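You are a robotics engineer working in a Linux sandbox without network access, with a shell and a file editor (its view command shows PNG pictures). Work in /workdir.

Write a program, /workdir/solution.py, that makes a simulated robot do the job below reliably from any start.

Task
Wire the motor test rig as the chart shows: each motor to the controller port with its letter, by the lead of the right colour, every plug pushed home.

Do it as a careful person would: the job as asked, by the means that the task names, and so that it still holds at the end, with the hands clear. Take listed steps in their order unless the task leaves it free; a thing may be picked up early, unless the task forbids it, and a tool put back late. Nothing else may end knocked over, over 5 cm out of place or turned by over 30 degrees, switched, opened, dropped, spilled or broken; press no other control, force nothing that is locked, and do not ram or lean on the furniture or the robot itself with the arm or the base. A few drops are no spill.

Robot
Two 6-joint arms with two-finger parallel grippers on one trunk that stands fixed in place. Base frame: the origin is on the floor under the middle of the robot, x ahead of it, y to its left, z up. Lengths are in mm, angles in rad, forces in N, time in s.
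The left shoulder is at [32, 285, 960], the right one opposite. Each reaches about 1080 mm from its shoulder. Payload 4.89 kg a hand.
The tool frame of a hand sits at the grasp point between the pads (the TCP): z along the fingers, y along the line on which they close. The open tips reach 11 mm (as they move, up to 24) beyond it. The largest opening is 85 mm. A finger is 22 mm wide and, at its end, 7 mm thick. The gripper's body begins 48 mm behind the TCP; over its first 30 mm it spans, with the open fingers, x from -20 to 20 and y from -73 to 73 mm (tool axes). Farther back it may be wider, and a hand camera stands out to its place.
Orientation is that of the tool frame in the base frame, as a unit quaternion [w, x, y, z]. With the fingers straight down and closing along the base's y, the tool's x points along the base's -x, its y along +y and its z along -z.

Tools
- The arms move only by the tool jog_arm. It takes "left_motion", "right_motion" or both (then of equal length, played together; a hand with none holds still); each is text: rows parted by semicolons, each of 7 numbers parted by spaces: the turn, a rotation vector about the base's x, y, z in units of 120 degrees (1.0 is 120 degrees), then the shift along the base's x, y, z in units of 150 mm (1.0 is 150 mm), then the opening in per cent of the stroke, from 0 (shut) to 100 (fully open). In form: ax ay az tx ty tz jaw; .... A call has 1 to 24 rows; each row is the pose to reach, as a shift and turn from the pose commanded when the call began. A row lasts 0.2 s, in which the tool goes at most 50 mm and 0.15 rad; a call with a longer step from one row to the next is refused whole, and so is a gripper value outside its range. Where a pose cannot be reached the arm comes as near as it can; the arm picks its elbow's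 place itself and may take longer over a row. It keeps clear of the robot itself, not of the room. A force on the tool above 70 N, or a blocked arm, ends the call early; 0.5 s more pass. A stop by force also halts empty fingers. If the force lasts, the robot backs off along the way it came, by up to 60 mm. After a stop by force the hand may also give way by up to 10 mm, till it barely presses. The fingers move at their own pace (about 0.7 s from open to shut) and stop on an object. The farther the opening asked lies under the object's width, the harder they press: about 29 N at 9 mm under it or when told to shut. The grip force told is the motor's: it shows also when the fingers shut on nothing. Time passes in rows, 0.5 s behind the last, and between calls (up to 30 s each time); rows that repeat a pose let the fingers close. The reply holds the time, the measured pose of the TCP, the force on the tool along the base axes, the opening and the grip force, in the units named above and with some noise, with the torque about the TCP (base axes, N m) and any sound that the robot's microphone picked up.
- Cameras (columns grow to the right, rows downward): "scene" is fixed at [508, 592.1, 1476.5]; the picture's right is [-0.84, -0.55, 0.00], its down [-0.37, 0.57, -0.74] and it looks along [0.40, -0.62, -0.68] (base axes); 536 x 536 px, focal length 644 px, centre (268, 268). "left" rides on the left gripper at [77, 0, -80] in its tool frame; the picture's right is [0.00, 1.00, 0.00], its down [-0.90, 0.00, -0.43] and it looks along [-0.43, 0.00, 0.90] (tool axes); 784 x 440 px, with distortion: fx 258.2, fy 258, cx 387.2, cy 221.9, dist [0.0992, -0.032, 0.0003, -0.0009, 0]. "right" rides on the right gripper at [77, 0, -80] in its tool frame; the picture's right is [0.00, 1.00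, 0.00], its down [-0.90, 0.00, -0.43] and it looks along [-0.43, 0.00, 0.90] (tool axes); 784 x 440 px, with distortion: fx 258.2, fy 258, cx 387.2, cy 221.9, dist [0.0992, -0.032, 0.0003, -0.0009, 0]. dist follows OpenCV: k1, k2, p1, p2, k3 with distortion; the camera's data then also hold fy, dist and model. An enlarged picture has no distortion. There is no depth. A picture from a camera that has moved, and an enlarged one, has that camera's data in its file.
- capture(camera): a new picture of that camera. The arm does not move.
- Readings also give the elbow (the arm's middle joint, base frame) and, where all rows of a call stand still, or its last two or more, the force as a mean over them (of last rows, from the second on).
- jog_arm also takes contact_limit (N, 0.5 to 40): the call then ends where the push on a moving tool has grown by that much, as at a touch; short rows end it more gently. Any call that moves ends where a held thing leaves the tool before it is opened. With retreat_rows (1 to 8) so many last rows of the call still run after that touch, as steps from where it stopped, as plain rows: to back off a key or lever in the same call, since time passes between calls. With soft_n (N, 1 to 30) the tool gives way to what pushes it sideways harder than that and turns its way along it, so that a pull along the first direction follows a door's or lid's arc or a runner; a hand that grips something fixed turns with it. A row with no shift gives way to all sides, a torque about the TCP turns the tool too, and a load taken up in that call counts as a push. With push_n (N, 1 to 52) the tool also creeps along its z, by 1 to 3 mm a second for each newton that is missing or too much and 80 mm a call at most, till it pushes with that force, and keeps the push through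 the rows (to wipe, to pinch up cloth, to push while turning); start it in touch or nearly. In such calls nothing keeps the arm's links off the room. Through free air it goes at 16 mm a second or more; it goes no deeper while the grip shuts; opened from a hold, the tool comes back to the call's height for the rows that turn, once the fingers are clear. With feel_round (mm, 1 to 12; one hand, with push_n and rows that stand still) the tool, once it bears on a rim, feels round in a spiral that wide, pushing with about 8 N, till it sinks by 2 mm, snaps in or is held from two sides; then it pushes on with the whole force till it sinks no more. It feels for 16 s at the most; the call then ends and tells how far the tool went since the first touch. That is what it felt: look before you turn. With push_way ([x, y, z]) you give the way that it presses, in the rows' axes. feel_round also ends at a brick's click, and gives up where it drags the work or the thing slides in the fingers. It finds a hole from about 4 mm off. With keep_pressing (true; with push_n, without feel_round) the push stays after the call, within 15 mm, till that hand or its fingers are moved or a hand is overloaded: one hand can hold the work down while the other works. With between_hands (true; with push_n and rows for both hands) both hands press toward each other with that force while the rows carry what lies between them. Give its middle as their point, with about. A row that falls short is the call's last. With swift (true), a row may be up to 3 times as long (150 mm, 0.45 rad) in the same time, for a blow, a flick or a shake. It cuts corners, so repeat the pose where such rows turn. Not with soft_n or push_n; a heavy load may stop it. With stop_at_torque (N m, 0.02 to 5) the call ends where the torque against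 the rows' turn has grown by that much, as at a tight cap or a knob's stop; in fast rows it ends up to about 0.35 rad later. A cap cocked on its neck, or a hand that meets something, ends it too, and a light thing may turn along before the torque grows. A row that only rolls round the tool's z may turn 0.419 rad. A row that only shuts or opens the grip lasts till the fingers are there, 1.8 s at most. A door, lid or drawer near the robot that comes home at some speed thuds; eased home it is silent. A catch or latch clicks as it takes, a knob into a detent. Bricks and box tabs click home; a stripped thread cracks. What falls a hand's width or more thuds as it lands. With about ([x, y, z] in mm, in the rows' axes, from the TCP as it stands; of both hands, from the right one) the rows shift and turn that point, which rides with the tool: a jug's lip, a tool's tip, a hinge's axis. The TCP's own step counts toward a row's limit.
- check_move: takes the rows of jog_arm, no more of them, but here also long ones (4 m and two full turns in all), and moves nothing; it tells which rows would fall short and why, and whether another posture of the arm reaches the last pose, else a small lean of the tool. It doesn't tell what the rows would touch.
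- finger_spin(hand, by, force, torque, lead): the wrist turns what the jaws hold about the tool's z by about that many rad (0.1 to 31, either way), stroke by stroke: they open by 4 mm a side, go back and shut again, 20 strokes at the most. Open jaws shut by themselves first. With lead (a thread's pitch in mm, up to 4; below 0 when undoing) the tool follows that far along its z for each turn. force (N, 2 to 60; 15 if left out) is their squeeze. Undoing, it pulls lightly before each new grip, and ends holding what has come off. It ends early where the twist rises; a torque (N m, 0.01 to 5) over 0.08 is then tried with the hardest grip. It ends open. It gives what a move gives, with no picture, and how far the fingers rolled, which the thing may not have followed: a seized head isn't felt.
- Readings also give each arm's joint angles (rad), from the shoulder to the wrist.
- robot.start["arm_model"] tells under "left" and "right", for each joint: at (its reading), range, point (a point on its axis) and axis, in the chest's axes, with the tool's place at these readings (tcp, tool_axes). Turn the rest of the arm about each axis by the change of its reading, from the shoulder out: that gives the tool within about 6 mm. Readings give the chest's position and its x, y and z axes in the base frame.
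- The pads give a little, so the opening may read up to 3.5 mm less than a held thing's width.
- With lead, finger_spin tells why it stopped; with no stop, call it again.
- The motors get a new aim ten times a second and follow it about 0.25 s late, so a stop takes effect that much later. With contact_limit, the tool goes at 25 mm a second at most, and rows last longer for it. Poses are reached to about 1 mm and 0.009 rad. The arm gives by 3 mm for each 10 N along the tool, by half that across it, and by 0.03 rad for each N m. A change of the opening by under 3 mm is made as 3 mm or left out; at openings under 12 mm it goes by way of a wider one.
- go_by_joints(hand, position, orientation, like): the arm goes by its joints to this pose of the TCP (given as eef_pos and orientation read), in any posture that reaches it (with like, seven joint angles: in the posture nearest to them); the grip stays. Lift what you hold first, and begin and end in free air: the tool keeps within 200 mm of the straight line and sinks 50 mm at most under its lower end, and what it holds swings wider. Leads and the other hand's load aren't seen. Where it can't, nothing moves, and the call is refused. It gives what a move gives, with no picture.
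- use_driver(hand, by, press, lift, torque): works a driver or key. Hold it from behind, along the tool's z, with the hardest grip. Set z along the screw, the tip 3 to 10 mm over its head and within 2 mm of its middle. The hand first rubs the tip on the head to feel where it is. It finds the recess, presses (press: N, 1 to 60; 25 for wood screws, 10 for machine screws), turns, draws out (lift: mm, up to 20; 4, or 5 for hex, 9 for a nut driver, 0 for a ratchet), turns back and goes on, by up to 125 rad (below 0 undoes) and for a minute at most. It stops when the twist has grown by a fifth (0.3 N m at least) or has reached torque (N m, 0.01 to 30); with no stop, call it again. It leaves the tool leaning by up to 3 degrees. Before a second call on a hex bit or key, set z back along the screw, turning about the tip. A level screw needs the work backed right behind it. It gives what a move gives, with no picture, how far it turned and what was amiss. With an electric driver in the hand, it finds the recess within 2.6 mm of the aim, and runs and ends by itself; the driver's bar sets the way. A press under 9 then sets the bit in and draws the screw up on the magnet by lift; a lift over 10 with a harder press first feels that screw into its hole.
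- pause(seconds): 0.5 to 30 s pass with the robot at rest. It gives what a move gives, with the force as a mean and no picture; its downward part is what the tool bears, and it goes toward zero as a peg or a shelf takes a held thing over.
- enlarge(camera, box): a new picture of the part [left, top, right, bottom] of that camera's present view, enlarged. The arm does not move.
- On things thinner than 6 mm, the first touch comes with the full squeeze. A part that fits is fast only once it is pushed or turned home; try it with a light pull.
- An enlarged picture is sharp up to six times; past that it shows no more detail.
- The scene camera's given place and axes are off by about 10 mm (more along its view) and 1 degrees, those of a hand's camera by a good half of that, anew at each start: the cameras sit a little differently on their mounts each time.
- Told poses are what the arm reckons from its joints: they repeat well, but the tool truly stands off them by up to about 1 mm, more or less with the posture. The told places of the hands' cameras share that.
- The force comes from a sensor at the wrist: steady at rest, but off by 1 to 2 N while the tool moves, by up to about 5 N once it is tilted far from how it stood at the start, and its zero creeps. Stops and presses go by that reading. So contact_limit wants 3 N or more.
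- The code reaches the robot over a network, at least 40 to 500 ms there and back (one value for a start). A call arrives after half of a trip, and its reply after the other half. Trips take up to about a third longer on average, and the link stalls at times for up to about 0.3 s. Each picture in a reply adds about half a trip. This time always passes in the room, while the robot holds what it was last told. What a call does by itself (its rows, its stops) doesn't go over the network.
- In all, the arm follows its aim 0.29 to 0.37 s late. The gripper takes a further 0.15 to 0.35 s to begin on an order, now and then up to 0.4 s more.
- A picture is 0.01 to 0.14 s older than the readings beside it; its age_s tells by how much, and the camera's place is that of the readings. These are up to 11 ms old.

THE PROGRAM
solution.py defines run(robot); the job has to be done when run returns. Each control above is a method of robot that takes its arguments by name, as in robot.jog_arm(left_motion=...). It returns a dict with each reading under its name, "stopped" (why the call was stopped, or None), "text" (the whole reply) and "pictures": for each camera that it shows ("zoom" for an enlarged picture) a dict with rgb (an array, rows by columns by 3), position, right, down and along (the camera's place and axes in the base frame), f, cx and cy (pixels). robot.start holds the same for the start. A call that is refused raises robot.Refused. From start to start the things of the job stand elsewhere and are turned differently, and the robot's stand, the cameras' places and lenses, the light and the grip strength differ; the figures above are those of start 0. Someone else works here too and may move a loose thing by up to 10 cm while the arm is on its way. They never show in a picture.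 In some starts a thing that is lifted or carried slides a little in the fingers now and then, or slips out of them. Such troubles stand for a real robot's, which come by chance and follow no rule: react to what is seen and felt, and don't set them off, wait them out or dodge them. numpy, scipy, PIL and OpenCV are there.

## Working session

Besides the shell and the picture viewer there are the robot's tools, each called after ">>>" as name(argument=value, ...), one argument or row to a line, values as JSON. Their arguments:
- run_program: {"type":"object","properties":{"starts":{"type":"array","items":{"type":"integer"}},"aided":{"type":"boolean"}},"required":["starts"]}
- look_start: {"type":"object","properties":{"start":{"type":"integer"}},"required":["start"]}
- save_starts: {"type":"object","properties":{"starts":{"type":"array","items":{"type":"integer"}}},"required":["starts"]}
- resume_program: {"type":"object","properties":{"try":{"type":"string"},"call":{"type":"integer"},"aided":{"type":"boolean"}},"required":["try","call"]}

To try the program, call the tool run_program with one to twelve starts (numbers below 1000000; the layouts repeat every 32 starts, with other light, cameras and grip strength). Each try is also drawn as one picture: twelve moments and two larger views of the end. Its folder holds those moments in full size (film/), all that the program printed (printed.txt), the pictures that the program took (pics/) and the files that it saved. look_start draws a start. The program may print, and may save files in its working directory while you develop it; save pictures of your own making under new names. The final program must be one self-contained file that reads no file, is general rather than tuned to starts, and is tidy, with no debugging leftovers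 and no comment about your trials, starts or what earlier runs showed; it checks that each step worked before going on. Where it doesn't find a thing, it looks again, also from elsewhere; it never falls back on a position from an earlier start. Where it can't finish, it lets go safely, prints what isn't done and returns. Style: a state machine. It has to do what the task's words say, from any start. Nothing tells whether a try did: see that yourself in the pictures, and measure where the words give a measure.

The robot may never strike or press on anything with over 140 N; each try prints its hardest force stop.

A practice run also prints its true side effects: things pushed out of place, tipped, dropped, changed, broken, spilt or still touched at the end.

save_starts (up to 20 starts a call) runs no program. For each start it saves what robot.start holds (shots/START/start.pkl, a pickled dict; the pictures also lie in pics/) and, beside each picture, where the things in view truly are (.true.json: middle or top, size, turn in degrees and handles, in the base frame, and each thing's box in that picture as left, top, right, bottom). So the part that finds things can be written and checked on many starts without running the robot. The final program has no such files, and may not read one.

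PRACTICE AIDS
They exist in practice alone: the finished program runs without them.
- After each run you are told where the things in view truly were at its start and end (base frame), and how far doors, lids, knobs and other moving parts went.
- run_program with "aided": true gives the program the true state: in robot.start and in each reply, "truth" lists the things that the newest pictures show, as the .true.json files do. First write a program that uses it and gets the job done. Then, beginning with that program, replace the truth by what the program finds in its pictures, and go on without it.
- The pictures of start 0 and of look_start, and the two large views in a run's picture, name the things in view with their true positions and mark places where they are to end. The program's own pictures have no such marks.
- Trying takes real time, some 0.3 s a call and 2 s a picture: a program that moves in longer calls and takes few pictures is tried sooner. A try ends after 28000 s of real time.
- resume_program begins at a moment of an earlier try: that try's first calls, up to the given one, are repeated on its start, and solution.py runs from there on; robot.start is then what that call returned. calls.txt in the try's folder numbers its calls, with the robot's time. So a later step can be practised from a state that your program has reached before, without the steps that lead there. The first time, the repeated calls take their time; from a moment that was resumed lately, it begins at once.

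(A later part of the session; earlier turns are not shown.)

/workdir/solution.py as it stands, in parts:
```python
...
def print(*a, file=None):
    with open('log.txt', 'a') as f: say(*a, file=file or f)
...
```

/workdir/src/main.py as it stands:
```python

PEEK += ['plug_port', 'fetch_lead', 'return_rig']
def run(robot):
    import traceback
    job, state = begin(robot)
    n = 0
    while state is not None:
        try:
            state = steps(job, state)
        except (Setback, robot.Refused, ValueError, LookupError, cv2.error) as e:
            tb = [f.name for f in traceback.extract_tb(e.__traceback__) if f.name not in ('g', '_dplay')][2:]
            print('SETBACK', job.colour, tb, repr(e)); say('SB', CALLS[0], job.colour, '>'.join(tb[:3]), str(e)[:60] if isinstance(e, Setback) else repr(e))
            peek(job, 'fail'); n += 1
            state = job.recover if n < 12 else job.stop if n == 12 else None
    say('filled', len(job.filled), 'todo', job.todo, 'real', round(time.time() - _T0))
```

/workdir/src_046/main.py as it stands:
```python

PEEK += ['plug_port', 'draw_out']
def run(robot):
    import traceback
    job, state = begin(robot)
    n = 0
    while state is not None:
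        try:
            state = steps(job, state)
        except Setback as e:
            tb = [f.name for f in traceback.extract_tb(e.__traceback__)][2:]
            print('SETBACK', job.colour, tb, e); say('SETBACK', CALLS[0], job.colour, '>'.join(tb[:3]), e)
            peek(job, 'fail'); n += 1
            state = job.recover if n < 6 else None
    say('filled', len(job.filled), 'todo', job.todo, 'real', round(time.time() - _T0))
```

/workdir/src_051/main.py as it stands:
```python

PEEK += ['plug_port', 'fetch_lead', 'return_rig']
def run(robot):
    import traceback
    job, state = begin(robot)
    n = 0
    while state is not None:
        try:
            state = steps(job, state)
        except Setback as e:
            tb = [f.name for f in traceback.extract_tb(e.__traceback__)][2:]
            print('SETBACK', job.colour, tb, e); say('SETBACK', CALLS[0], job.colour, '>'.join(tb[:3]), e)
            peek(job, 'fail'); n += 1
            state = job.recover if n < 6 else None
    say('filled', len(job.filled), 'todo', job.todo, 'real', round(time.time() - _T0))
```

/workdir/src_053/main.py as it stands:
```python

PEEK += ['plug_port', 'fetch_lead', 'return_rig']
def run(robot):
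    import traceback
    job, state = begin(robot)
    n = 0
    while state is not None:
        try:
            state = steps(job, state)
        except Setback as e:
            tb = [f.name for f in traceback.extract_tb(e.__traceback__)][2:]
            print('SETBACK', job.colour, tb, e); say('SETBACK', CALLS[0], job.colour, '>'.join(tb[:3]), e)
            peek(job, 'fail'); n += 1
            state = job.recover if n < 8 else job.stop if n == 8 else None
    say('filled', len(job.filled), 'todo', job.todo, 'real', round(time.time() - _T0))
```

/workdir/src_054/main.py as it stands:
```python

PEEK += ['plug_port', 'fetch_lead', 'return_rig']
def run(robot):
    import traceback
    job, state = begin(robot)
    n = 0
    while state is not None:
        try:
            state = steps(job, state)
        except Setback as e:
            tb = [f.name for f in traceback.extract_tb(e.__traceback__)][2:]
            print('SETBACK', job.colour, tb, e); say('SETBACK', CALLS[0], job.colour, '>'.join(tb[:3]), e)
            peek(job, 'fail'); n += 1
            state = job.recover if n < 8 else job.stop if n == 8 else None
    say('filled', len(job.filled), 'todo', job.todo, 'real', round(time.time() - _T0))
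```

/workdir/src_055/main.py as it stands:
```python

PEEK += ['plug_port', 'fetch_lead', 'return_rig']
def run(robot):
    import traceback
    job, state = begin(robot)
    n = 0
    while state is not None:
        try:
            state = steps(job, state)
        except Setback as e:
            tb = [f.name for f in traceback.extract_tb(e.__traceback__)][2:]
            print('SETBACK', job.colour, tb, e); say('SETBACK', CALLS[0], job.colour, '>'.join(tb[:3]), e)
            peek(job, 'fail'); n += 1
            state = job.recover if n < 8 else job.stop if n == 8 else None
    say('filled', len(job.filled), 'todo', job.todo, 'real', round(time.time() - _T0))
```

```bash
cd /workdir && cat src/c_chart.py && ./mk.py && awk 'length>120{n++} END{print n, NR}' solution.py && python3 - <<'E'
import ast,re,collections
t=open('/workdir/solution.py').read();tree=ast.parse(t)
defs=[n.name for n in ast.walk(tree) if isinstance(n,(ast.FunctionDef,ast.ClassDef))]
defs+=[x.id for n in tree.body if isinstance(n,ast.Assign) for tg in n.targets for x in ast.walk(tg) if isinstance(x,ast.Name)]
defs+=[a.asname or a.name for n in tree.body if isinstance(n,(ast.Import,ast.ImportFrom)) for a in n.names]
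print('unused',[d for d in defs if len(re.findall(r'\b'+d+r'\b',t))<2])
for f in ast.walk(tree):
    if isinstance(f,ast.FunctionDef):
        st={x.id for x in ast.walk(f) if isinstance(x,ast.Name) and isinstance(x.ctx,ast.Store)}|{a.arg for a in f.args.args}
        ld={x.id for x in ast.walk(f) if isinstance(x,ast.Name) and isinstance(x.ctx,ast.Load)}
        u=st-ld-{'_','self'}
        if u: print(f.name,u)
E
```

```text
# ---------------------------------------------------------------- letters and the chart

STROKES = {"X": [(0, 0, 1, 1), (1, 0, 0, 1)],
           "Y": [(0, 0, .5, .55), (1, 0, .5, .55), (.5, .55, .5, 1)],
           "Z": [(0, 0, 1, 0), (1, .05, 0, .95), (0, 1, 1, 1)],
           "E": [(0, 0, 0, 1), (0, 0, 1, 0), (0, .5, .9, .5), (0, 1, 1, 1)],
           "F": [(0, 0, 0, 1), (0, 0, 1, 0), (0, .52, .9, .52)]}
LETTERS = list(STROKES)
COLOURS = {"red": (.8, .11, .12), "green": (.19, .57, .24), "blue": (.12, .29, .78), "yellow": (.97, .82, .17),
           "white": (1, 1, 1)}
TILE_SPAN, TILE_PITCH = 300.0, 42.3  # between the chart's two columns of letter tiles, and between its rows
CHART_SHEET = (Pose([0, -37, 0], np.eye(3)), (212, 152, 5))  # its middle and half size, in the chart's frame


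def glyph_vector(mask):
    cut = mask[rows.min():rows.max() + 1, columns.min():columns.max() + 1].astype(np.float32)
    small = blur(cv2.resize(cut, (20, 20), interpolation=cv2.INTER_AREA), 1.0)
    return unit(small.ravel() - small.mean())


def letter_scores(ink):
    """How well the main mark in an upright patch (ink is high) fits each letter."""
    rows, columns = ink.shape
    core = ink[rows // 5:-rows // 5, columns // 5:-columns // 5]
    labels, count = ndimage.label(ink > np.mean(np.percentile(core, [8, 92])))
    inner = labels[rows // 4:-rows // 4, columns // 4:-columns // 4]
    if not count or not inner.any():
        return np.zeros(len(LETTERS))
    mark = glyph_vector(labels == np.bincount(inner[inner > 0]).argmax())
    scores = []
    for letter in LETTERS:
        fits = []
        for width in (34, 60):
            drawn = np.zeros((100, 100), np.uint8)
            for x0, y0, x1, y1 in STROKES[letter]:
                cv2.line(drawn, (int(15 + x0 * width), int(15 + y0 * 70)), (int(15 + x1 * width), int(15 + y1 * 70)), 1, 14)
            fits.append(glyph_vector(drawn) @ mark)
        scores.append(max(fits))
    return np.array(scores)


def assign(scores, names, least, what):
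    """Give each row of scores its own name; every one has to be a clear reading."""
    rows, columns = linear_sum_assignment(-scores)
    if scores[rows, columns].min() < least or np.sum(scores.argmax(1) != columns) > 1:
        raise Setback(f"could not read {what}")
    return [names[c] for c in columns]


def read_rig(views, rig):
    """The letters of the five ports and of the five motors, from left to right."""
    right, back = -rig.R[:, 1], rig.R[:, 0]
    ports, motors = np.zeros((2, len(views), 5, len(LETTERS)))
    for (n, view), k in itertools.product(enumerate(views), range(5)):
        patch = sheet(rig.to_world(SOCKETS[k] + [-20, 0, -9]), right, -back, 17, 19, 0.3)
        if view.shows(patch).all():
            ports[n, k] = letter_scores(view.sample(patch).mean(2))
        patch = sheet(rig.to_world(SOCKETS[5 + k] + [-12, 0, -32]), right, -Z, 19, 19, 0.3)
        if view.shows(patch).all() and (view.pose.p - patch[0, 0]) @ back < -60:
            motors[n, k] = letter_scores(-view.sample(patch).mean(2))
    return (assign(ports.max(0), LETTERS, 0.5, "the ports' letters"),
            assign(motors.max(0), LETTERS, 0.5, "the motors' letters"))


def find_tiles(view):
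    """Pixel middles of the chart's letter tiles as five rows (top first) of two (left first)."""
    rgb = blur(view.rgb, 0.8)
    paper = cv2.dilate(rgb.mean(2), np.ones((61, 61), np.uint8))
    dark = (rgb.max(2) + np.ptp(rgb, axis=2) < 0.55 * paper).astype(np.uint8)
    contours, tree = cv2.findContours(cv2.morphologyEx(dark, cv2.MORPH_OPEN, disc(1)), cv2.RETR_CCOMP,
                                      cv2.CHAIN_APPROX_NONE)
    tiles = []
    for contour, links in zip(contours, tree[0] if contours else ()):
        m = cv2.moments(contour)
        if links[3] < 0 <= links[2] and 1e-3 < m["m00"] / view.f ** 2 < 5e-2:
            sides = cv2.minAreaRect(contour)[1]
            if m["m00"] > 0.7 * sides[0] * sides[1] and max(sides) < 2.6 * min(sides):
                tiles.append((m["m10"] / m["m00"], m["m01"] / m["m00"]))
    tiles, columns = np.array(tiles).reshape(-1, 2), []
    height = view.rays(tiles)[:, 2] / np.linalg.norm(view.rays(tiles), axis=1)
    for top, bottom in itertools.permutations(range(len(tiles)), 2):
        line = tiles[bottom] - tiles[top]
        share = (tiles - tiles[top]) @ line / (line @ line)
        off = np.linalg.norm(tiles - tiles[top] - share[:, None] * line, axis=1)
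        on = np.flatnonzero((off < 0.03 * norm(line)) & (share > -0.01) & (share < 1.01))
        if height[top] > height[bottom] and len(on) == 5 and np.abs(np.diff(np.sort(share[on])) - 0.25).max() < 0.09:
            columns.append(tiles[on[np.argsort(share[on])]])
    if len(columns) != 2:
        raise Setback("could not find the chart")
    if cross(view.rays(columns[0][2]), view.rays(columns[1][2]))[2] > 0:
        columns.reverse()
    return np.stack(columns, axis=1)


def read_chart(view):
    """The lead colour for each letter, and the chart's frame (x right, y down the sheet)."""
    pixels = find_tiles(view)
    tiles = np.array([[(side * TILE_SPAN / 2, row * TILE_PITCH, 0) for side in (-1, 1)] for row in range(-2, 3)])
    lens = np.array([[view.f, 0, view.centre[0]], [0, view.f, view.centre[1]], [0, 0, 1]])
    _, rotvec, shift = cv2.solvePnP(tiles.reshape(-1, 3), pixels.reshape(-1, 2), lens, None)
    chart = view.pose @ Pose(shift.ravel(), turn(rotvec))
    right, down = chart.R[:, 0], chart.R[:, 1]
    letters, colours = [], []
    for row in tiles:
        letters.append(np.mean([letter_scores(view.sample(sheet(tile, right, down, 30, 35, 0.5)).mean(2))
                                for tile in chart.to_world(row)], axis=0))
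        band = np.median(view.sample(sheet(chart.to_world(row.mean(0)), right, down, 220, 36, 1.5)), axis=1)
        tints = band / np.percentile(band, 90, axis=0)
        stripe = tints[np.argsort(np.ptp(tints, axis=1))[-4:]].mean(0)
        colours.append([unit(stripe) @ unit(c) for c in COLOURS.values()])
    return dict(zip(assign(np.array(letters), LETTERS, 0.5, "the chart's letters"),
                    assign(np.array(colours), list(COLOURS), 0.9, "the chart's colours"))), chart
20 2154
unused ['run', '__matmul__']
```

```bash
cd /workdir && ./mk.py src/main.py
```

```text
(no output)
```

>>> run_program(
  starts=[101,111,109,64,65,67,68,70,72,73,75,76],
)

```text
start 101: the program ran to its end; ended at 961 s after 531 calls; force stops 0; side effects: none; picture: runs/057_start101/film.png
truly, at the start (base frame, mm): red lead middle [909.0, 151.0, 752.0]; red plug middle [1001.0, 140.0, 755.0], turned 120.0 degrees; red plug middle [991.0, 108.0, 755.0], turned -16.0 degrees; green lead middle [937.0, 18.0, 752.0]; green plug middle [1030.0, 27.0, 755.0], turned -11.0 degrees; green plug middle [1027.0, -7.0, 755.0], turned 2.0 degrees; blue lead middle [944.0, -100.0, 752.0]; blue plug middle [1035.0, -82.0, 755.0], turned 0.0 degrees; blue plug middle [1035.0, -116.0, 755.0], turned 4.0 degrees; yellow lead middle [820.0, -209.0, 752.0]; yellow plug middle [899.0, -159.0, 755.0], turned 21.0 degrees; yellow plug middle [911.0, -191.0, 755.0], turned 24.0 degrees; white lead middle [905.0, -249.0, 752.0]; white plug middle [992.0, -217.0, 755.0], turned -5.0 degrees; white plug middle [998.0, -250.0, 755.0], turned 15.0 degrees
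truly, at the end (base frame, mm): red lead middle [816.0, 266.0, 860.0]; red plug middle [862.0, 238.0, 822.0], turned 80.0 degrees; red plug middle [812.0, 317.0, 798.0], turned 83.0 degrees; green lead middle [802.0, 196.0, 882.0]; green plug middle [846.0, 125.0, 822.0], turned 80.0 degrees; green plug middle [807.0, 281.0, 798.0], turned 82.0 degrees; blue lead middle [816.0, 309.0, 887.0]; blue plug middle [877.0, 351.0, 822.0], turned 83.0 degrees; blue plug middle [802.0, 246.0, 798.0], turned 83.0 degrees; yellow lead middle [803.0, 186.0, 894.0]; yellow plug middle [797.0, 210.0, 798.0], turned -97.0 degrees; yellow plug middle [854.0, 181.0, 822.0], turned -98.0 degrees; white lead middle [804.0, 246.0, 884.0]; white plug middle [792.0, 175.0, 798.0], turned -97.0 degrees; white plug middle [869.0, 294.0, 822.0], turned -96.0 degrees; motor test rig middle [838.0, 241.0, 783.0], turned -98.0 degrees
truly, parts that move: laptop lid turns from 0 (shut) to 115 (open) degrees: -0 at the start, -0 to -0 on the way, -0 at the end
filled 10 todo [] real 1804

start 111: the program ran to its end; ended at 957 s after 513 calls; force stops 0; side effects: none; picture: runs/057_start111/film.png
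truly, at the start (base frame, mm): red lead middle [884.0, 33.0, 752.0]; red plug middle [971.0, 3.0, 755.0], turned -32.0 degrees; red plug middle [955.0, -27.0, 755.0], turned -35.0 degrees; green lead middle [843.0, -56.0, 752.0]; green plug middle [934.0, -77.0, 755.0], turned -31.0 degrees; green plug middle [920.0, -108.0, 755.0], turned -15.0 degrees; blue lead middle [970.0, -216.0, 752.0]; blue plug middle [1059.0, -189.0, 755.0], turned 10.0 degrees; blue plug middle [1062.0, -223.0, 755.0], turned 17.0 degrees; yellow lead middle [851.0, -233.0, 753.0]; yellow plug middle [931.0, -180.0, 755.0], turned 18.0 degrees; yellow plug middle [946.0, -228.0, 755.0], turned -165.0 degrees; white lead middle [754.0, -325.0, 752.0]; white plug middle [847.0, -314.0, 755.0], turned -10.0 degrees; white plug middle [845.0, -348.0, 755.0], turned 3.0 degrees; motor test rig middle [805.0, 152.0, 784.0], turned -104.0 degrees
truly, at the end (base frame, mm): red lead middle [751.0, 190.0, 886.0]; red plug middle [802.0, 158.0, 822.0], turned 74.0 degrees; red plug middle [761.0, 242.0, 798.0], turned 76.0 degrees; green lead middle [739.0, 128.0, 884.0]; green plug middle [775.0, 47.0, 822.0], turned 74.0 degrees; green plug middle [752.0, 207.0, 798.0], turned 76.0 degrees; blue lead middle [762.0, 235.0, 886.0]; blue plug middle [829.0, 269.0, 822.0], turned 76.0 degrees; blue plug middle [743.0, 172.0, 798.0], turned 77.0 degrees; yellow lead middle [739.0, 106.0, 893.0]; yellow plug middle [735.0, 137.0, 798.0], turned -103.0 degrees; yellow plug middle [789.0, 102.0, 822.0], turned -104.0 degrees; white lead middle [745.0, 176.0, 883.0]; white plug middle [815.0, 213.0, 822.0], turned 78.0 degrees; white plug middle [726.0, 102.0, 798.0], turned 76.0 degrees; motor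 test rig middle [779.0, 164.0, 783.0], turned -104.0 degrees
truly, parts that move: laptop lid turns from 0 (shut) to 115 (open) degrees: -0 at the start, -0 to -0 on the way, -0 at the end
filled 10 todo [] real 1732

start 109: the program ran to its end; ended at 855 s after 465 calls; force stops 0; side effects: none; picture: runs/057_start109/film.png
truly, at the start (base frame, mm): red lead middle [933.0, 142.0, 752.0]; red plug middle [1026.0, 148.0, 755.0], turned -6.0 degrees; red plug middle [1022.0, 114.0, 755.0], turned 8.0 degrees; green lead middle [932.0, 48.0, 752.0]; green plug middle [1021.0, 78.0, 755.0], turned 1.0 degrees; green plug middle [1026.0, 44.0, 755.0], turned 14.0 degrees; blue lead middle [798.0, -48.0, 752.0]; blue plug middle [890.0, -35.0, 755.0], turned -6.0 degrees; blue plug middle [889.0, -69.0, 755.0], turned 4.0 degrees; yellow lead middle [943.0, -106.0, 753.0]; yellow plug middle [1024.0, -61.0, 755.0], turned -162.0 degrees; yellow plug middle [1034.0, -93.0, 755.0], turned 167.0 degrees; white lead middle [848.0, -126.0, 752.0]; white plug middle [942.0, -122.0, 755.0], turned -11.0 degrees; white plug middle [937.0, -155.0, 755.0], turned 1.0 degrees; motor test rig middle [878.0, 337.0, 783.0], turned -86.0 degrees
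truly, at the end (base frame, mm): red lead middle [850.0, 341.0, 879.0]; red plug middle [902.0, 339.0, 822.0], turned 93.0 degrees; red plug middle [837.0, 406.0, 798.0], turned 93.0 degrees; green lead middle [848.0, 286.0, 881.0]; green plug middle [910.0, 226.0, 822.0], turned 92.0 degrees; green plug middle [839.0, 370.0, 798.0], turned 93.0 degrees; blue lead middle [863.0, 389.0, 891.0]; blue plug middle [894.0, 453.0, 822.0], turned 95.0 degrees; blue plug middle [842.0, 335.0, 798.0], turned -85.0 degrees; yellow lead middle [859.0, 269.0, 893.0]; yellow plug middle [845.0, 299.0, 798.0], turned -86.0 degrees; yellow plug middle [907.0, 282.0, 822.0], turned -86.0 degrees; white lead middle [844.0, 335.0, 883.0]; white plug middle [898.0, 396.0, 822.0], turned 95.0 degrees; white plug middle [848.0, 263.0, 798.0], turned 95.0 degrees; motor test rig middle [878.0, 338.0, 783.0], turned -86.0 degrees
filled 10 todo [] real 1726

start 64: the program ran to its end; ended at 1025 s after 559 calls; force stops 0; side effects: none; picture: runs/057_start64/film.png
truly, at the start (base frame, mm): red lead middle [849.0, 46.0, 752.0]; red plug middle [941.0, 54.0, 755.0], turned -6.0 degrees; red plug middle [938.0, 20.0, 755.0], turned -6.0 degrees; green lead middle [857.0, -32.0, 752.0]; green plug middle [943.0, -70.0, 755.0], turned -43.0 degrees; green plug middle [924.0, -98.0, 755.0], turned -25.0 degrees; blue lead middle [720.0, -131.0, 752.0]; blue plug middle [813.0, -136.0, 755.0], turned -3.0 degrees; blue plug middle [805.0, -169.0, 755.0], turned -13.0 degrees; yellow lead middle [786.0, -221.0, 752.0]; yellow plug middle [879.0, -209.0, 755.0], turned 1.0 degrees; yellow plug middle [877.0, -243.0, 755.0], turned -5.0 degrees; white lead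 middle [731.0, -297.0, 752.0]; white plug middle [822.0, -274.0, 755.0], turned 4.0 degrees; white plug middle [824.0, -307.0, 755.0], turned 2.0 degrees; motor test rig middle [799.0, 178.0, 784.0], turned -82.0 degrees
truly, at the end (base frame, mm): red lead middle [791.0, 173.0, 869.0]; red plug middle [829.0, 186.0, 822.0], turned 97.0 degrees; red plug middle [760.0, 249.0, 798.0], turned -84.0 degrees; green lead middle [785.0, 147.0, 883.0]; green plug middle [843.0, 73.0, 822.0], turned 96.0 degrees; green plug middle [765.0, 214.0, 798.0], turned 96.0 degrees; blue lead middle [799.0, 231.0, 890.0]; blue plug middle [815.0, 299.0, 822.0], turned 98.0 degrees; blue plug middle [769.0, 178.0, 798.0], turned -82.0 degrees; yellow lead middle [786.0, 135.0, 896.0]; yellow plug middle [774.0, 143.0, 798.0], turned -82.0 degrees; yellow plug middle [836.0, 130.0, 822.0], turned -84.0 degrees; white lead middle [775.0, 173.0, 886.0]; white plug middle [778.0, 107.0, 798.0], turned -82.0 degrees; white plug middle [822.0, 243.0, 822.0], turned -82.0 degrees; motor test rig middle [805.0, 183.0, 783.0], turned -83.0 degrees
filled 10 todo [] real 1848

start 65: the program ran to its end; ended at 1038 s after 542 calls; force stops 0; side effects: none; picture: runs/057_start65/film.png
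truly, at the start (base frame, mm): red lead middle [800.0, 34.0, 752.0]; red plug middle [890.0, 11.0, 755.0], turned -150.0 degrees; red plug middle [876.0, -20.0, 755.0], turned -37.0 degrees; green lead middle [860.0, -54.0, 752.0]; green plug middle [949.0, -25.0, 755.0], turned -1.0 degrees; green plug middle [954.0, -59.0, 755.0], turned 16.0 degrees; blue lead middle [932.0, -141.0, 752.0]; blue plug middle [1025.0, -142.0, 755.0], turned -11.0 degrees; blue plug middle [1018.0, -176.0, 755.0], turned -8.0 degrees; yellow lead middle [794.0, -205.0, 752.0]; yellow plug middle [887.0, -210.0, 755.0], turned -10.0 degrees; yellow plug middle [879.0, -243.0, 755.0], turned -16.0 degrees; white lead middle [870.0, -270.0, 752.0]; white plug middle [964.0, -270.0, 755.0], turned -17.0 degrees; white plug middle [958.0, -303.0, 755.0], turned -4.0 degrees; motor test rig middle [824.0, 196.0, 784.0], turned -100.0 degrees
truly, at the end (base frame, mm): red lead middle [794.0, 201.0, 847.0]; red plug middle [840.0, 198.0, 822.0], turned 78.0 degrees; red plug middle [794.0, 280.0, 798.0], turned -102.0 degrees; green lead middle [785.0, 133.0, 830.0]; green plug middle [787.0, 245.0, 798.0], turned -100.0 degrees; green plug middle [819.0, 86.0, 822.0], turned -101.0 degrees; blue lead middle [826.0, 250.0, 891.0]; blue plug middle [861.0, 311.0, 822.0], turned 80.0 degrees; blue plug middle [780.0, 210.0, 798.0], turned -101.0 degrees; yellow lead middle [793.0, 113.0, 860.0]; yellow plug middle [829.0, 142.0, 822.0], turned 81.0 degrees; yellow plug middle [774.0, 174.0, 798.0], turned -102.0 degrees; white lead middle [799.0, 196.0, 893.0]; white plug middle [850.0, 254.0, 822.0], turned 81.0 degrees; white plug middle [767.0, 139.0, 798.0], turned 79.0 degrees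; motor test rig middle [816.0, 203.0, 783.0], turned -101.0 degrees
truly, parts that move: laptop lid turns from 0 (shut) to 115 (open) degrees: -0 at the start, -0 to -0 on the way, -0 at the end
filled 10 todo [] real 1902

start 67: the program ran to its end; ended at 1042 s after 522 calls; force stops 0; side effects: none; picture: runs/057_start67/film.png
truly, at the start (base frame, mm): red lead middle [835.0, 6.0, 754.0]; red plug middle [927.0, 7.0, 755.0], turned -42.0 degrees; red plug middle [924.0, -10.0, 755.0], turned -179.0 degrees; green lead middle [861.0, -41.0, 753.0]; green plug middle [949.0, -69.0, 755.0], turned -113.0 degrees; green plug middle [934.0, -100.0, 755.0], turned -57.0 degrees; blue lead middle [743.0, -135.0, 752.0]; blue plug middle [836.0, -129.0, 755.0], turned -7.0 degrees; blue plug middle [832.0, -163.0, 755.0], turned -4.0 degrees; yellow lead middle [904.0, -261.0, 752.0]; yellow plug middle [985.0, -216.0, 755.0], turned 23.0 degrees; yellow plug middle [996.0, -248.0, 755.0], turned 17.0 degrees; white lead middle [727.0, -273.0, 752.0]; white plug middle [820.0, -261.0, 755.0], turned 1.0 degrees; white plug middle [818.0, -295.0, 755.0], turned -5.0 degrees; motor test rig middle [810.0, 187.0, 783.0], turned -85.0 degrees
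truly, at the end (base frame, mm): red lead middle [777.0, 207.0, 879.0]; red plug middle [831.0, 200.0, 822.0], turned 92.0 degrees; red plug middle [766.0, 268.0, 798.0], turned 95.0 degrees; green lead middle [782.0, 154.0, 886.0]; green plug middle [839.0, 87.0, 822.0], turned 92.0 degrees; green plug middle [769.0, 232.0, 798.0], turned 93.0 degrees; blue lead middle [797.0, 249.0, 891.0]; blue plug middle [823.0, 314.0, 822.0], turned 95.0 degrees; blue plug middle [771.0, 196.0, 798.0], turned -86.0 degrees; yellow lead middle [786.0, 126.0, 890.0]; yellow plug middle [774.0, 160.0, 798.0], turned -85.0 degrees; yellow plug middle [835.0, 144.0, 822.0], turned -87.0 degrees; white lead middle [776.0, 191.0, 888.0]; white plug middle [827.0, 257.0, 823.0], turned 95.0 degrees; white plug middle [776.0, 125.0, 798.0], turned 95.0 degrees; motor test rig middle [807.0, 199.0, 783.0], turned -86.0 degrees
truly, parts that move: laptop lid turns from 0 (shut) to 115 (open) degrees: -0 at the start, -0 to -0 on the way, -0 at the end
filled 10 todo [] real 1946

start 68: the program ran to its end; ended at 809 s after 459 calls; force stops 0; side effects: none; picture: runs/057_start68/film.png
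truly, at the start (base frame, mm): red lead middle [830.0, 54.0, 752.0]; red plug middle [918.0, 74.0, 755.0], turned 11.0 degrees; red plug middle [923.0, 41.0, 755.0], turned 12.0 degrees; green lead middle [747.0, 23.0, 752.0]; green plug middle [840.0, 20.0, 755.0], turned -17.0 degrees; green plug middle [833.0, -13.0, 755.0], turned -4.0 degrees; blue lead middle [697.0, -82.0, 752.0]; blue plug middle [782.0, -43.0, 755.0], turned 15.0 degrees; blue plug middle [790.0, -76.0, 755.0], turned 18.0 degrees; yellow lead middle [829.0, -109.0, 752.0]; yellow plug middle [917.0, -78.0, 755.0], turned 13.0 degrees; yellow plug middle [922.0, -112.0, 755.0], turned 7.0 degrees; white lead middle [826.0, -190.0, 752.0]; white plug middle [917.0, -170.0, 755.0], turned -5.0 degrees; white plug middle [918.0, -204.0, 755.0], turned 8.0 degrees; motor test rig middle [791.0, 292.0, 783.0], turned -86.0 degrees
truly, at the end (base frame, mm): red lead middle [769.0, 288.0, 874.0]; red plug middle [815.0, 293.0, 822.0], turned 94.0 degrees; red plug middle [750.0, 361.0, 798.0], turned 93.0 degrees; green lead middle [765.0, 257.0, 877.0]; green plug middle [822.0, 180.0, 822.0], turned 92.0 degrees; green plug middle [753.0, 326.0, 798.0], turned 94.0 degrees; blue lead middle [757.0, 355.0, 887.0]; blue plug middle [808.0, 407.0, 822.0], turned 94.0 degrees; blue plug middle [755.0, 290.0, 798.0], turned 94.0 degrees; yellow lead middle [771.0, 217.0, 887.0]; yellow plug middle [818.0, 237.0, 822.0], turned 93.0 degrees; yellow plug middle [757.0, 254.0, 798.0], turned 94.0 degrees; white lead middle [762.0, 277.0, 890.0]; white plug middle [759.0, 218.0, 798.0], turned -85.0 degrees; white plug middle [811.0, 350.0, 822.0], turned -85.0 degrees; motor test rig middle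 [791.0, 292.0, 783.0], turned -86.0 degrees
filled 10 todo [] real 1598

start 70: the program ran to its end; ended at 917 s after 455 calls; force stops 0; side effects: none; picture: runs/057_start70/film.png
truly, at the start (base frame, mm): red lead middle [786.0, -94.0, 752.0]; red plug middle [850.0, -26.0, 755.0], turned 44.0 degrees; red plug middle [863.0, -46.0, 755.0], turned 58.0 degrees; green lead middle [874.0, -116.0, 752.0]; green plug middle [963.0, -92.0, 755.0], turned -163.0 degrees; green plug middle [967.0, -126.0, 755.0], turned 6.0 degrees; blue lead middle [734.0, -206.0, 752.0]; blue plug middle [823.0, -206.0, 755.0], turned -99.0 degrees; blue plug middle [827.0, -231.0, 755.0], turned -5.0 degrees; yellow lead middle [859.0, -249.0, 752.0]; yellow plug middle [929.0, -184.0, 755.0], turned 33.0 degrees; yellow plug middle [944.0, -214.0, 755.0], turned 29.0 degrees; white lead middle [725.0, -308.0, 752.0]; white plug middle [817.0, -323.0, 755.0], turned -14.0 degrees; white plug middle [806.0, -355.0, 755.0], turned -12.0 degrees; motor test rig middle [811.0, 161.0, 783.0], turned -98.0 degrees
truly, at the end (base frame, mm): red lead middle [781.0, 184.0, 886.0]; red plug middle [785.0, 238.0, 798.0], turned -99.0 degrees; red plug middle [835.0, 158.0, 822.0], turned -98.0 degrees; green lead middle [775.0, 118.0, 884.0]; green plug middle [780.0, 202.0, 798.0], turned -99.0 degrees; green plug middle [819.0, 45.0, 822.0], turned -100.0 degrees; blue lead middle [786.0, 237.0, 882.0]; blue plug middle [851.0, 271.0, 822.0], turned 82.0 degrees; blue plug middle [775.0, 166.0, 798.0], turned 82.0 degrees; yellow lead middle [780.0, 105.0, 895.0]; yellow plug middle [770.0, 131.0, 798.0], turned -98.0 degrees; yellow plug middle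 [827.0, 102.0, 822.0], turned -98.0 degrees; white lead middle [776.0, 167.0, 882.0]; white plug middle [765.0, 95.0, 798.0], turned -98.0 degrees; white plug middle [843.0, 214.0, 822.0], turned -97.0 degrees; motor test rig middle [811.0, 161.0, 783.0], turned -98.0 degrees
SB 389 blue let_hang>together>go something slipped in the right fingers
filled 10 todo [] real 1742

start 72: the program ran to its end; ended at 1061 s after 531 calls; force stops 0; side effects: none; picture: runs/057_start72/film.png
truly, at the start (base frame, mm): red lead middle [787.0, 115.0, 752.0]; red plug middle [875.0, 143.0, 755.0], turned 39.0 degrees; red plug middle [879.0, 110.0, 755.0], turned 11.0 degrees; green lead middle [752.0, -4.0, 752.0]; green plug middle [838.0, 32.0, 755.0], turned 5.0 degrees; green plug middle [845.0, -2.0, 755.0], turned 18.0 degrees; blue lead middle [850.0, -64.0, 752.0]; blue plug middle [942.0, -77.0, 755.0], turned -18.0 degrees; blue plug middle [931.0, -109.0, 755.0], turned -15.0 degrees; yellow lead middle [787.0, -125.0, 752.0]; yellow plug middle [876.0, -154.0, 755.0], turned -25.0 degrees; yellow plug middle [860.0, -184.0, 755.0], turned -30.0 degrees; white lead middle [820.0, -222.0, 752.0]; white plug middle [913.0, -219.0, 755.0], turned -15.0 degrees; white plug middle [908.0, -252.0, 755.0], turned -2.0 degrees; motor test rig middle [715.0, 235.0, 784.0], turned -80.0 degrees
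truly, at the end (base frame, mm): red lead middle [709.0, 232.0, 868.0]; red plug middle [745.0, 244.0, 822.0], turned 99.0 degrees; red plug middle [675.0, 305.0, 798.0], turned -82.0 degrees; green lead middle [703.0, 206.0, 884.0]; green plug middle [763.0, 132.0, 822.0], turned 98.0 degrees; green plug middle [681.0, 270.0, 798.0], turned 98.0 degrees; blue lead middle [687.0, 298.0, 889.0]; blue plug middle [727.0, 357.0, 822.0], turned 99.0 degrees; blue plug middle [686.0, 235.0, 798.0], turned 100.0 degrees; yellow lead middle [739.0, 148.0, 850.0]; yellow plug middle [754.0, 188.0, 822.0], turned 101.0 degrees; yellow plug middle [692.0, 199.0, 798.0], turned -82.0 degrees; white lead middle [689.0, 238.0, 885.0]; white plug middle [736.0, 301.0, 822.0], turned 100.0 degrees; white plug middle [698.0, 164.0, 798.0], turned 100.0 degrees; motor test rig middle [722.0, 240.0, 783.0], turned -81.0 degrees
filled 10 todo [] real 1907

start 73: the program ran to its end; ended at 881 s after 470 calls; force stops 0; side effects: none; picture: runs/057_start73/film.png
truly, at the start (base frame, mm): red lead middle [835.0, 22.0, 754.0]; red plug middle [924.0, 52.0, 755.0], turned -55.0 degrees; red plug middle [926.0, 23.0, 755.0], turned -167.0 degrees; green lead middle [784.0, -17.0, 754.0]; green plug middle [873.0, -33.0, 755.0], turned -14.0 degrees; green plug middle [871.0, -50.0, 755.0], turned 60.0 degrees; blue lead middle [729.0, -151.0, 752.0]; blue plug middle [802.0, -94.0, 755.0], turned 23.0 degrees; blue plug middle [818.0, -124.0, 755.0], turned 3.0 degrees; yellow lead middle [861.0, -128.0, 752.0]; yellow plug middle [941.0, -74.0, 755.0], turned 15.0 degrees; yellow plug middle [947.0, -108.0, 755.0], turned 7.0 degrees; white lead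 middle [866.0, -228.0, 752.0]; white plug middle [959.0, -218.0, 755.0], turned -11.0 degrees; white plug middle [956.0, -252.0, 755.0], turned 2.0 degrees; motor test rig middle [844.0, 262.0, 783.0], turned -90.0 degrees
truly, at the end (base frame, mm): red lead middle [813.0, 277.0, 887.0]; red plug middle [808.0, 334.0, 798.0], turned -90.0 degrees; red plug middle [868.0, 261.0, 822.0], turned -92.0 degrees; green lead middle [826.0, 194.0, 831.0]; green plug middle [867.0, 147.0, 822.0], turned 88.0 degrees; green plug middle [808.0, 297.0, 798.0], turned -92.0 degrees; blue lead middle [812.0, 325.0, 885.0]; blue plug middle [807.0, 262.0, 798.0], turned -90.0 degrees; blue plug middle [868.0, 376.0, 822.0], turned -90.0 degrees; yellow lead middle [816.0, 241.0, 888.0]; yellow plug middle [868.0, 205.0, 822.0], turned 88.0 degrees; yellow plug middle [808.0, 226.0, 798.0], turned 89.0 degrees; white lead middle [810.0, 265.0, 884.0]; white plug middle [868.0, 318.0, 822.0], turned 91.0 degrees; white plug middle [807.0, 190.0, 798.0], turned 91.0 degrees; motor test rig middle [843.0, 262.0, 783.0], turned -90.0 degrees
filled 10 todo [] real 1696

start 75: the program ran to its end; ended at 964 s after 466 calls; force stops 0; side effects: none; picture: runs/057_start75/film.png
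truly, at the start (base frame, mm): red lead middle [783.0, 78.0, 754.0]; red plug middle [870.0, 43.0, 755.0], turned -89.0 degrees; red plug middle [850.0, 14.0, 755.0], turned 147.0 degrees; green lead middle [840.0, 9.0, 753.0]; green plug middle [933.0, -14.0, 755.0], turned -82.0 degrees; green plug middle [905.0, -63.0, 758.0], turned -129.0 degrees; blue lead middle [938.0, -117.0, 752.0]; blue plug middle [1030.0, -128.0, 755.0], turned -21.0 degrees; blue plug middle [1020.0, -160.0, 755.0], turned -11.0 degrees; yellow lead middle [916.0, -51.0, 752.0]; yellow plug middle [1008.0, -37.0, 755.0], turned -8.0 degrees; yellow plug middle [1007.0, -72.0, 755.0], turned 112.0 degrees; white lead middle [818.0, -267.0, 752.0]; white plug middle [898.0, -219.0, 755.0], turned 14.0 degrees; white plug middle [910.0, -251.0, 755.0], turned 27.0 degrees; motor test rig middle [868.0, 272.0, 783.0], turned -90.0 degrees
truly, at the end (base frame, mm): red lead middle [849.0, 270.0, 866.0]; red plug middle [892.0, 273.0, 822.0], turned 90.0 degrees; red plug middle [831.0, 344.0, 799.0], turned -91.0 degrees; green lead middle [855.0, 222.0, 860.0]; green plug middle [893.0, 159.0, 822.0], turned 88.0 degrees; green plug middle [833.0, 308.0, 798.0], turned 92.0 degrees; blue lead middle [876.0, 317.0, 888.0]; blue plug middle [891.0, 387.0, 822.0], turned 92.0 degrees; blue plug middle [832.0, 272.0, 798.0], turned -89.0 degrees; yellow lead middle [839.0, 242.0, 892.0]; yellow plug middle [893.0, 216.0, 822.0], turned 89.0 degrees; yellow plug middle [833.0, 236.0, 798.0], turned 90.0 degrees; white lead middle [849.0, 259.0, 891.0]; white plug middle [892.0, 329.0, 822.0], turned 92.0 degrees; white plug middle [832.0, 200.0, 798.0], turned 91.0 degrees; motor test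 rig middle [868.0, 272.0, 783.0], turned -90.0 degrees
filled 10 todo [] real 1883

start 76: the program ran to its end; ended at 1017 s after 471 calls; force stops 0; side effects: none; picture: runs/057_start76/film.png
truly, at the start (base frame, mm): red lead middle [850.0, 58.0, 752.0]; red plug middle [943.0, 52.0, 755.0], turned -17.0 degrees; red plug middle [934.0, 19.0, 755.0], turned 0.0 degrees; green lead middle [878.0, -13.0, 752.0]; green plug middle [971.0, -24.0, 755.0], turned -24.0 degrees; green plug middle [961.0, -54.0, 755.0], turned -16.0 degrees; blue lead middle [820.0, -72.0, 753.0]; blue plug middle [910.0, -86.0, 755.0], turned 161.0 degrees; blue plug middle [904.0, -114.0, 755.0], turned -1.0 degrees; yellow lead middle [945.0, -84.0, 752.0]; yellow plug middle [1038.0, -86.0, 755.0], turned -12.0 degrees; yellow plug middle [1032.0, -119.0, 755.0], turned -22.0 degrees; white lead middle [864.0, -259.0, 753.0]; white plug middle [944.0, -213.0, 755.0], turned -65.0 degrees; white plug middle [957.0, -244.0, 755.0], turned -131.0 degrees; motor test rig middle [830.0, 272.0, 783.0], turned -102.0 degrees
truly, at the end (base frame, mm): red lead middle [810.0, 266.0, 843.0]; red plug middle [853.0, 267.0, 822.0], turned 77.0 degrees; red plug middle [809.0, 349.0, 798.0], turned -103.0 degrees; green lead middle [787.0, 224.0, 870.0]; green plug middle [830.0, 155.0, 822.0], turned 76.0 degrees; green plug middle [802.0, 314.0, 798.0], turned 79.0 degrees; blue lead middle [810.0, 341.0, 885.0]; blue plug middle [794.0, 279.0, 798.0], turned -101.0 degrees; blue plug middle [876.0, 378.0, 822.0], turned -101.0 degrees; yellow lead middle [813.0, 178.0, 853.0]; yellow plug middle [842.0, 211.0, 822.0], turned 80.0 degrees; yellow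 plug middle [787.0, 244.0, 798.0], turned -104.0 degrees; white lead middle [797.0, 284.0, 880.0]; white plug middle [865.0, 323.0, 822.0], turned 79.0 degrees; white plug middle [780.0, 209.0, 798.0], turned 79.0 degrees; motor test rig middle [830.0, 272.0, 783.0], turned -102.0 degrees
truly, parts that move: laptop lid turns from 0 (shut) to 115 (open) degrees: -0 at the start, -0 to -0 on the way, -0 at the end
filled 10 todo [] real 2113
```

```bash
cd /workdir && cp -r src src_057 && wc -l src/*.py && cat mk.py && sed -n 1,120p src/a_core.py
```

```text
   479 src/a_core.py
   159 src/b_rig.py
   115 src/c_chart.py
    39 src/chaos.py
   162 src/d_leads.py
   127 src/dev.py
   116 src/e_room.py
   242 src/f_plug.py
   911 src/h_job.py
    15 src/main.py
    32 src/probe1.py
    19 src/probe10.py
     8 src/probe11.py
    18 src/probe12.py
     7 src/probe13.py
    10 src/probe14.py
    10 src/probe15.py
    11 src/probe16.py
    19 src/probe17.py
    32 src/probe2.py
     5 src/probe3.py
    34 src/probe4.py
    15 src/probe5.py
    15 src/probe6.py
    22 src/probe7.py
    23 src/probe8.py
    27 src/probe9.py
  2672 total
#!/usr/bin/env python3
"""mk.py main.py [state.bin ...]"""
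import sys,glob,py_compile
t=''.join(open(f).read() for f in sorted(glob.glob('/workdir/src/[a-h]_*.py')))
if len(sys.argv)==1: t=''.join(l for l in t.splitlines(True) if not l.rstrip().endswith('#dbg'))
if len(sys.argv)>1:
    t+=open('/workdir/src/dev.py').read()
    if len(sys.argv)>2: t+='RESUME = %r\n'%[open(glob.glob(a)[0],'rb').read() for a in sys.argv[2:]]
    t+=open(sys.argv[1]).read()
open('/workdir/solution.py','w').write(t);py_compile.compile('/workdir/solution.py',doraise=True)
"""Wire the motor test rig as its chart shows.

The left hand reads the rig and the chart, and draws out any lead that the rig
stands on. Then, lead by lead: the right hand lifts the lead off the bench by its
cord, the left hand takes the plug that hangs from it, the right hand pinches
the nose of the other plug, the left hand pushes its plug into the motor, takes
the other one over and pushes it into the controller's port.
Lengths are in mm and angles in rad, in the robot's base frame.
"""
import collections
import contextlib
import functools
import itertools
import math

import cv2
import numpy as np
from scipy import ndimage
from scipy.optimize import least_squares, linear_sum_assignment
from scipy.spatial import cKDTree
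from scipy.spatial.transform import Rotation

X, Y, Z = np.eye(3)
DEG = math.pi / 180
HANDS = ("left", "right")
OTHER = {"left": "right", "right": "left"}


class Setback(Exception):
    """A step did not work; the state machine decides what comes next."""


class NoWay(Setback):
    """The arms have no pose or no free way for a step, and have not moved."""


# ---------------------------------------------------------------- geometry

def unit(v):
    v = np.asarray(v, float)
    return v / (np.linalg.norm(v) + 1e-12)


def norm(v):
    return float(np.linalg.norm(v))


def cross(a, b):
    return np.array([a[1] * b[2] - a[2] * b[1], a[2] * b[0] - a[0] * b[2], a[0] * b[1] - a[1] * b[0]])


def heading(angle):
    return np.array([math.cos(angle), math.sin(angle), 0.0])


def azimuth(v):
    return math.atan2(v[1], v[0])


def wrap(angle, period=2 * math.pi):
    return (angle + period / 2) % period - period / 2


def turn(rotvec):
    return cv2.Rodrigues(np.asarray(rotvec, float).reshape(3, 1))[0]


def turn_between(a, b):
    """Rotation vector that carries the axes a onto the axes b."""
    return Rotation.from_matrix(b @ a.T).as_rotvec()


def axes(z, x):
    """Right-handed axes with this z, and their x as near to the given one as can be."""
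    z = unit(z)
    x = unit(x - z * (z @ x))
    return np.column_stack([x, cross(z, x), z])


def leaning(toward, lean):
    """Tool axes: fingers down, swung toward an azimuth by lean, the camera trailing."""
    return turn(Z * toward) @ turn(-Y * lean) @ np.diag([-1.0, 1.0, -1.0])


class Pose:
    def __init__(self, p, R):
        self.p, self.R = np.asarray(p, float), np.asarray(R, float)

    def __matmul__(self, other):
        return Pose(self.p + self.R @ other.p, self.R @ other.R)

    def inverse(self):
        return Pose(-self.R.T @ self.p, self.R.T)

    def to_world(self, points):
        return np.asarray(points, float) @ self.R.T + self.p

    def to_local(self, points):
        return (np.asarray(points, float) - self.p) @ self.R

    def shifted(self, v):
        return Pose(self.p + v, self.R)

    def backed(self, distance):
        return self.shifted(-distance * self.R[:, 2])

    def turned(self, rotvec, about):
        Q = turn(rotvec)
        return Pose(about + Q @ (self.p - about), Q @ self.R)

    def toward(self, other, share):
        return Pose(self.p + share * (other.p - self.p), turn(share * turn_between(self.R, other.R)) @ self.R)


def crossing(start, way, half):
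    """How far from their starts lines enter and leave a box round the origin."""
    half = np.asarray(half)
    first, second = (-half - start) / (way + 1e-9), (half - start) / (way + 1e-9)
    return np.minimum(first, second).max(-1), np.maximum(first, second).min(-1)
```

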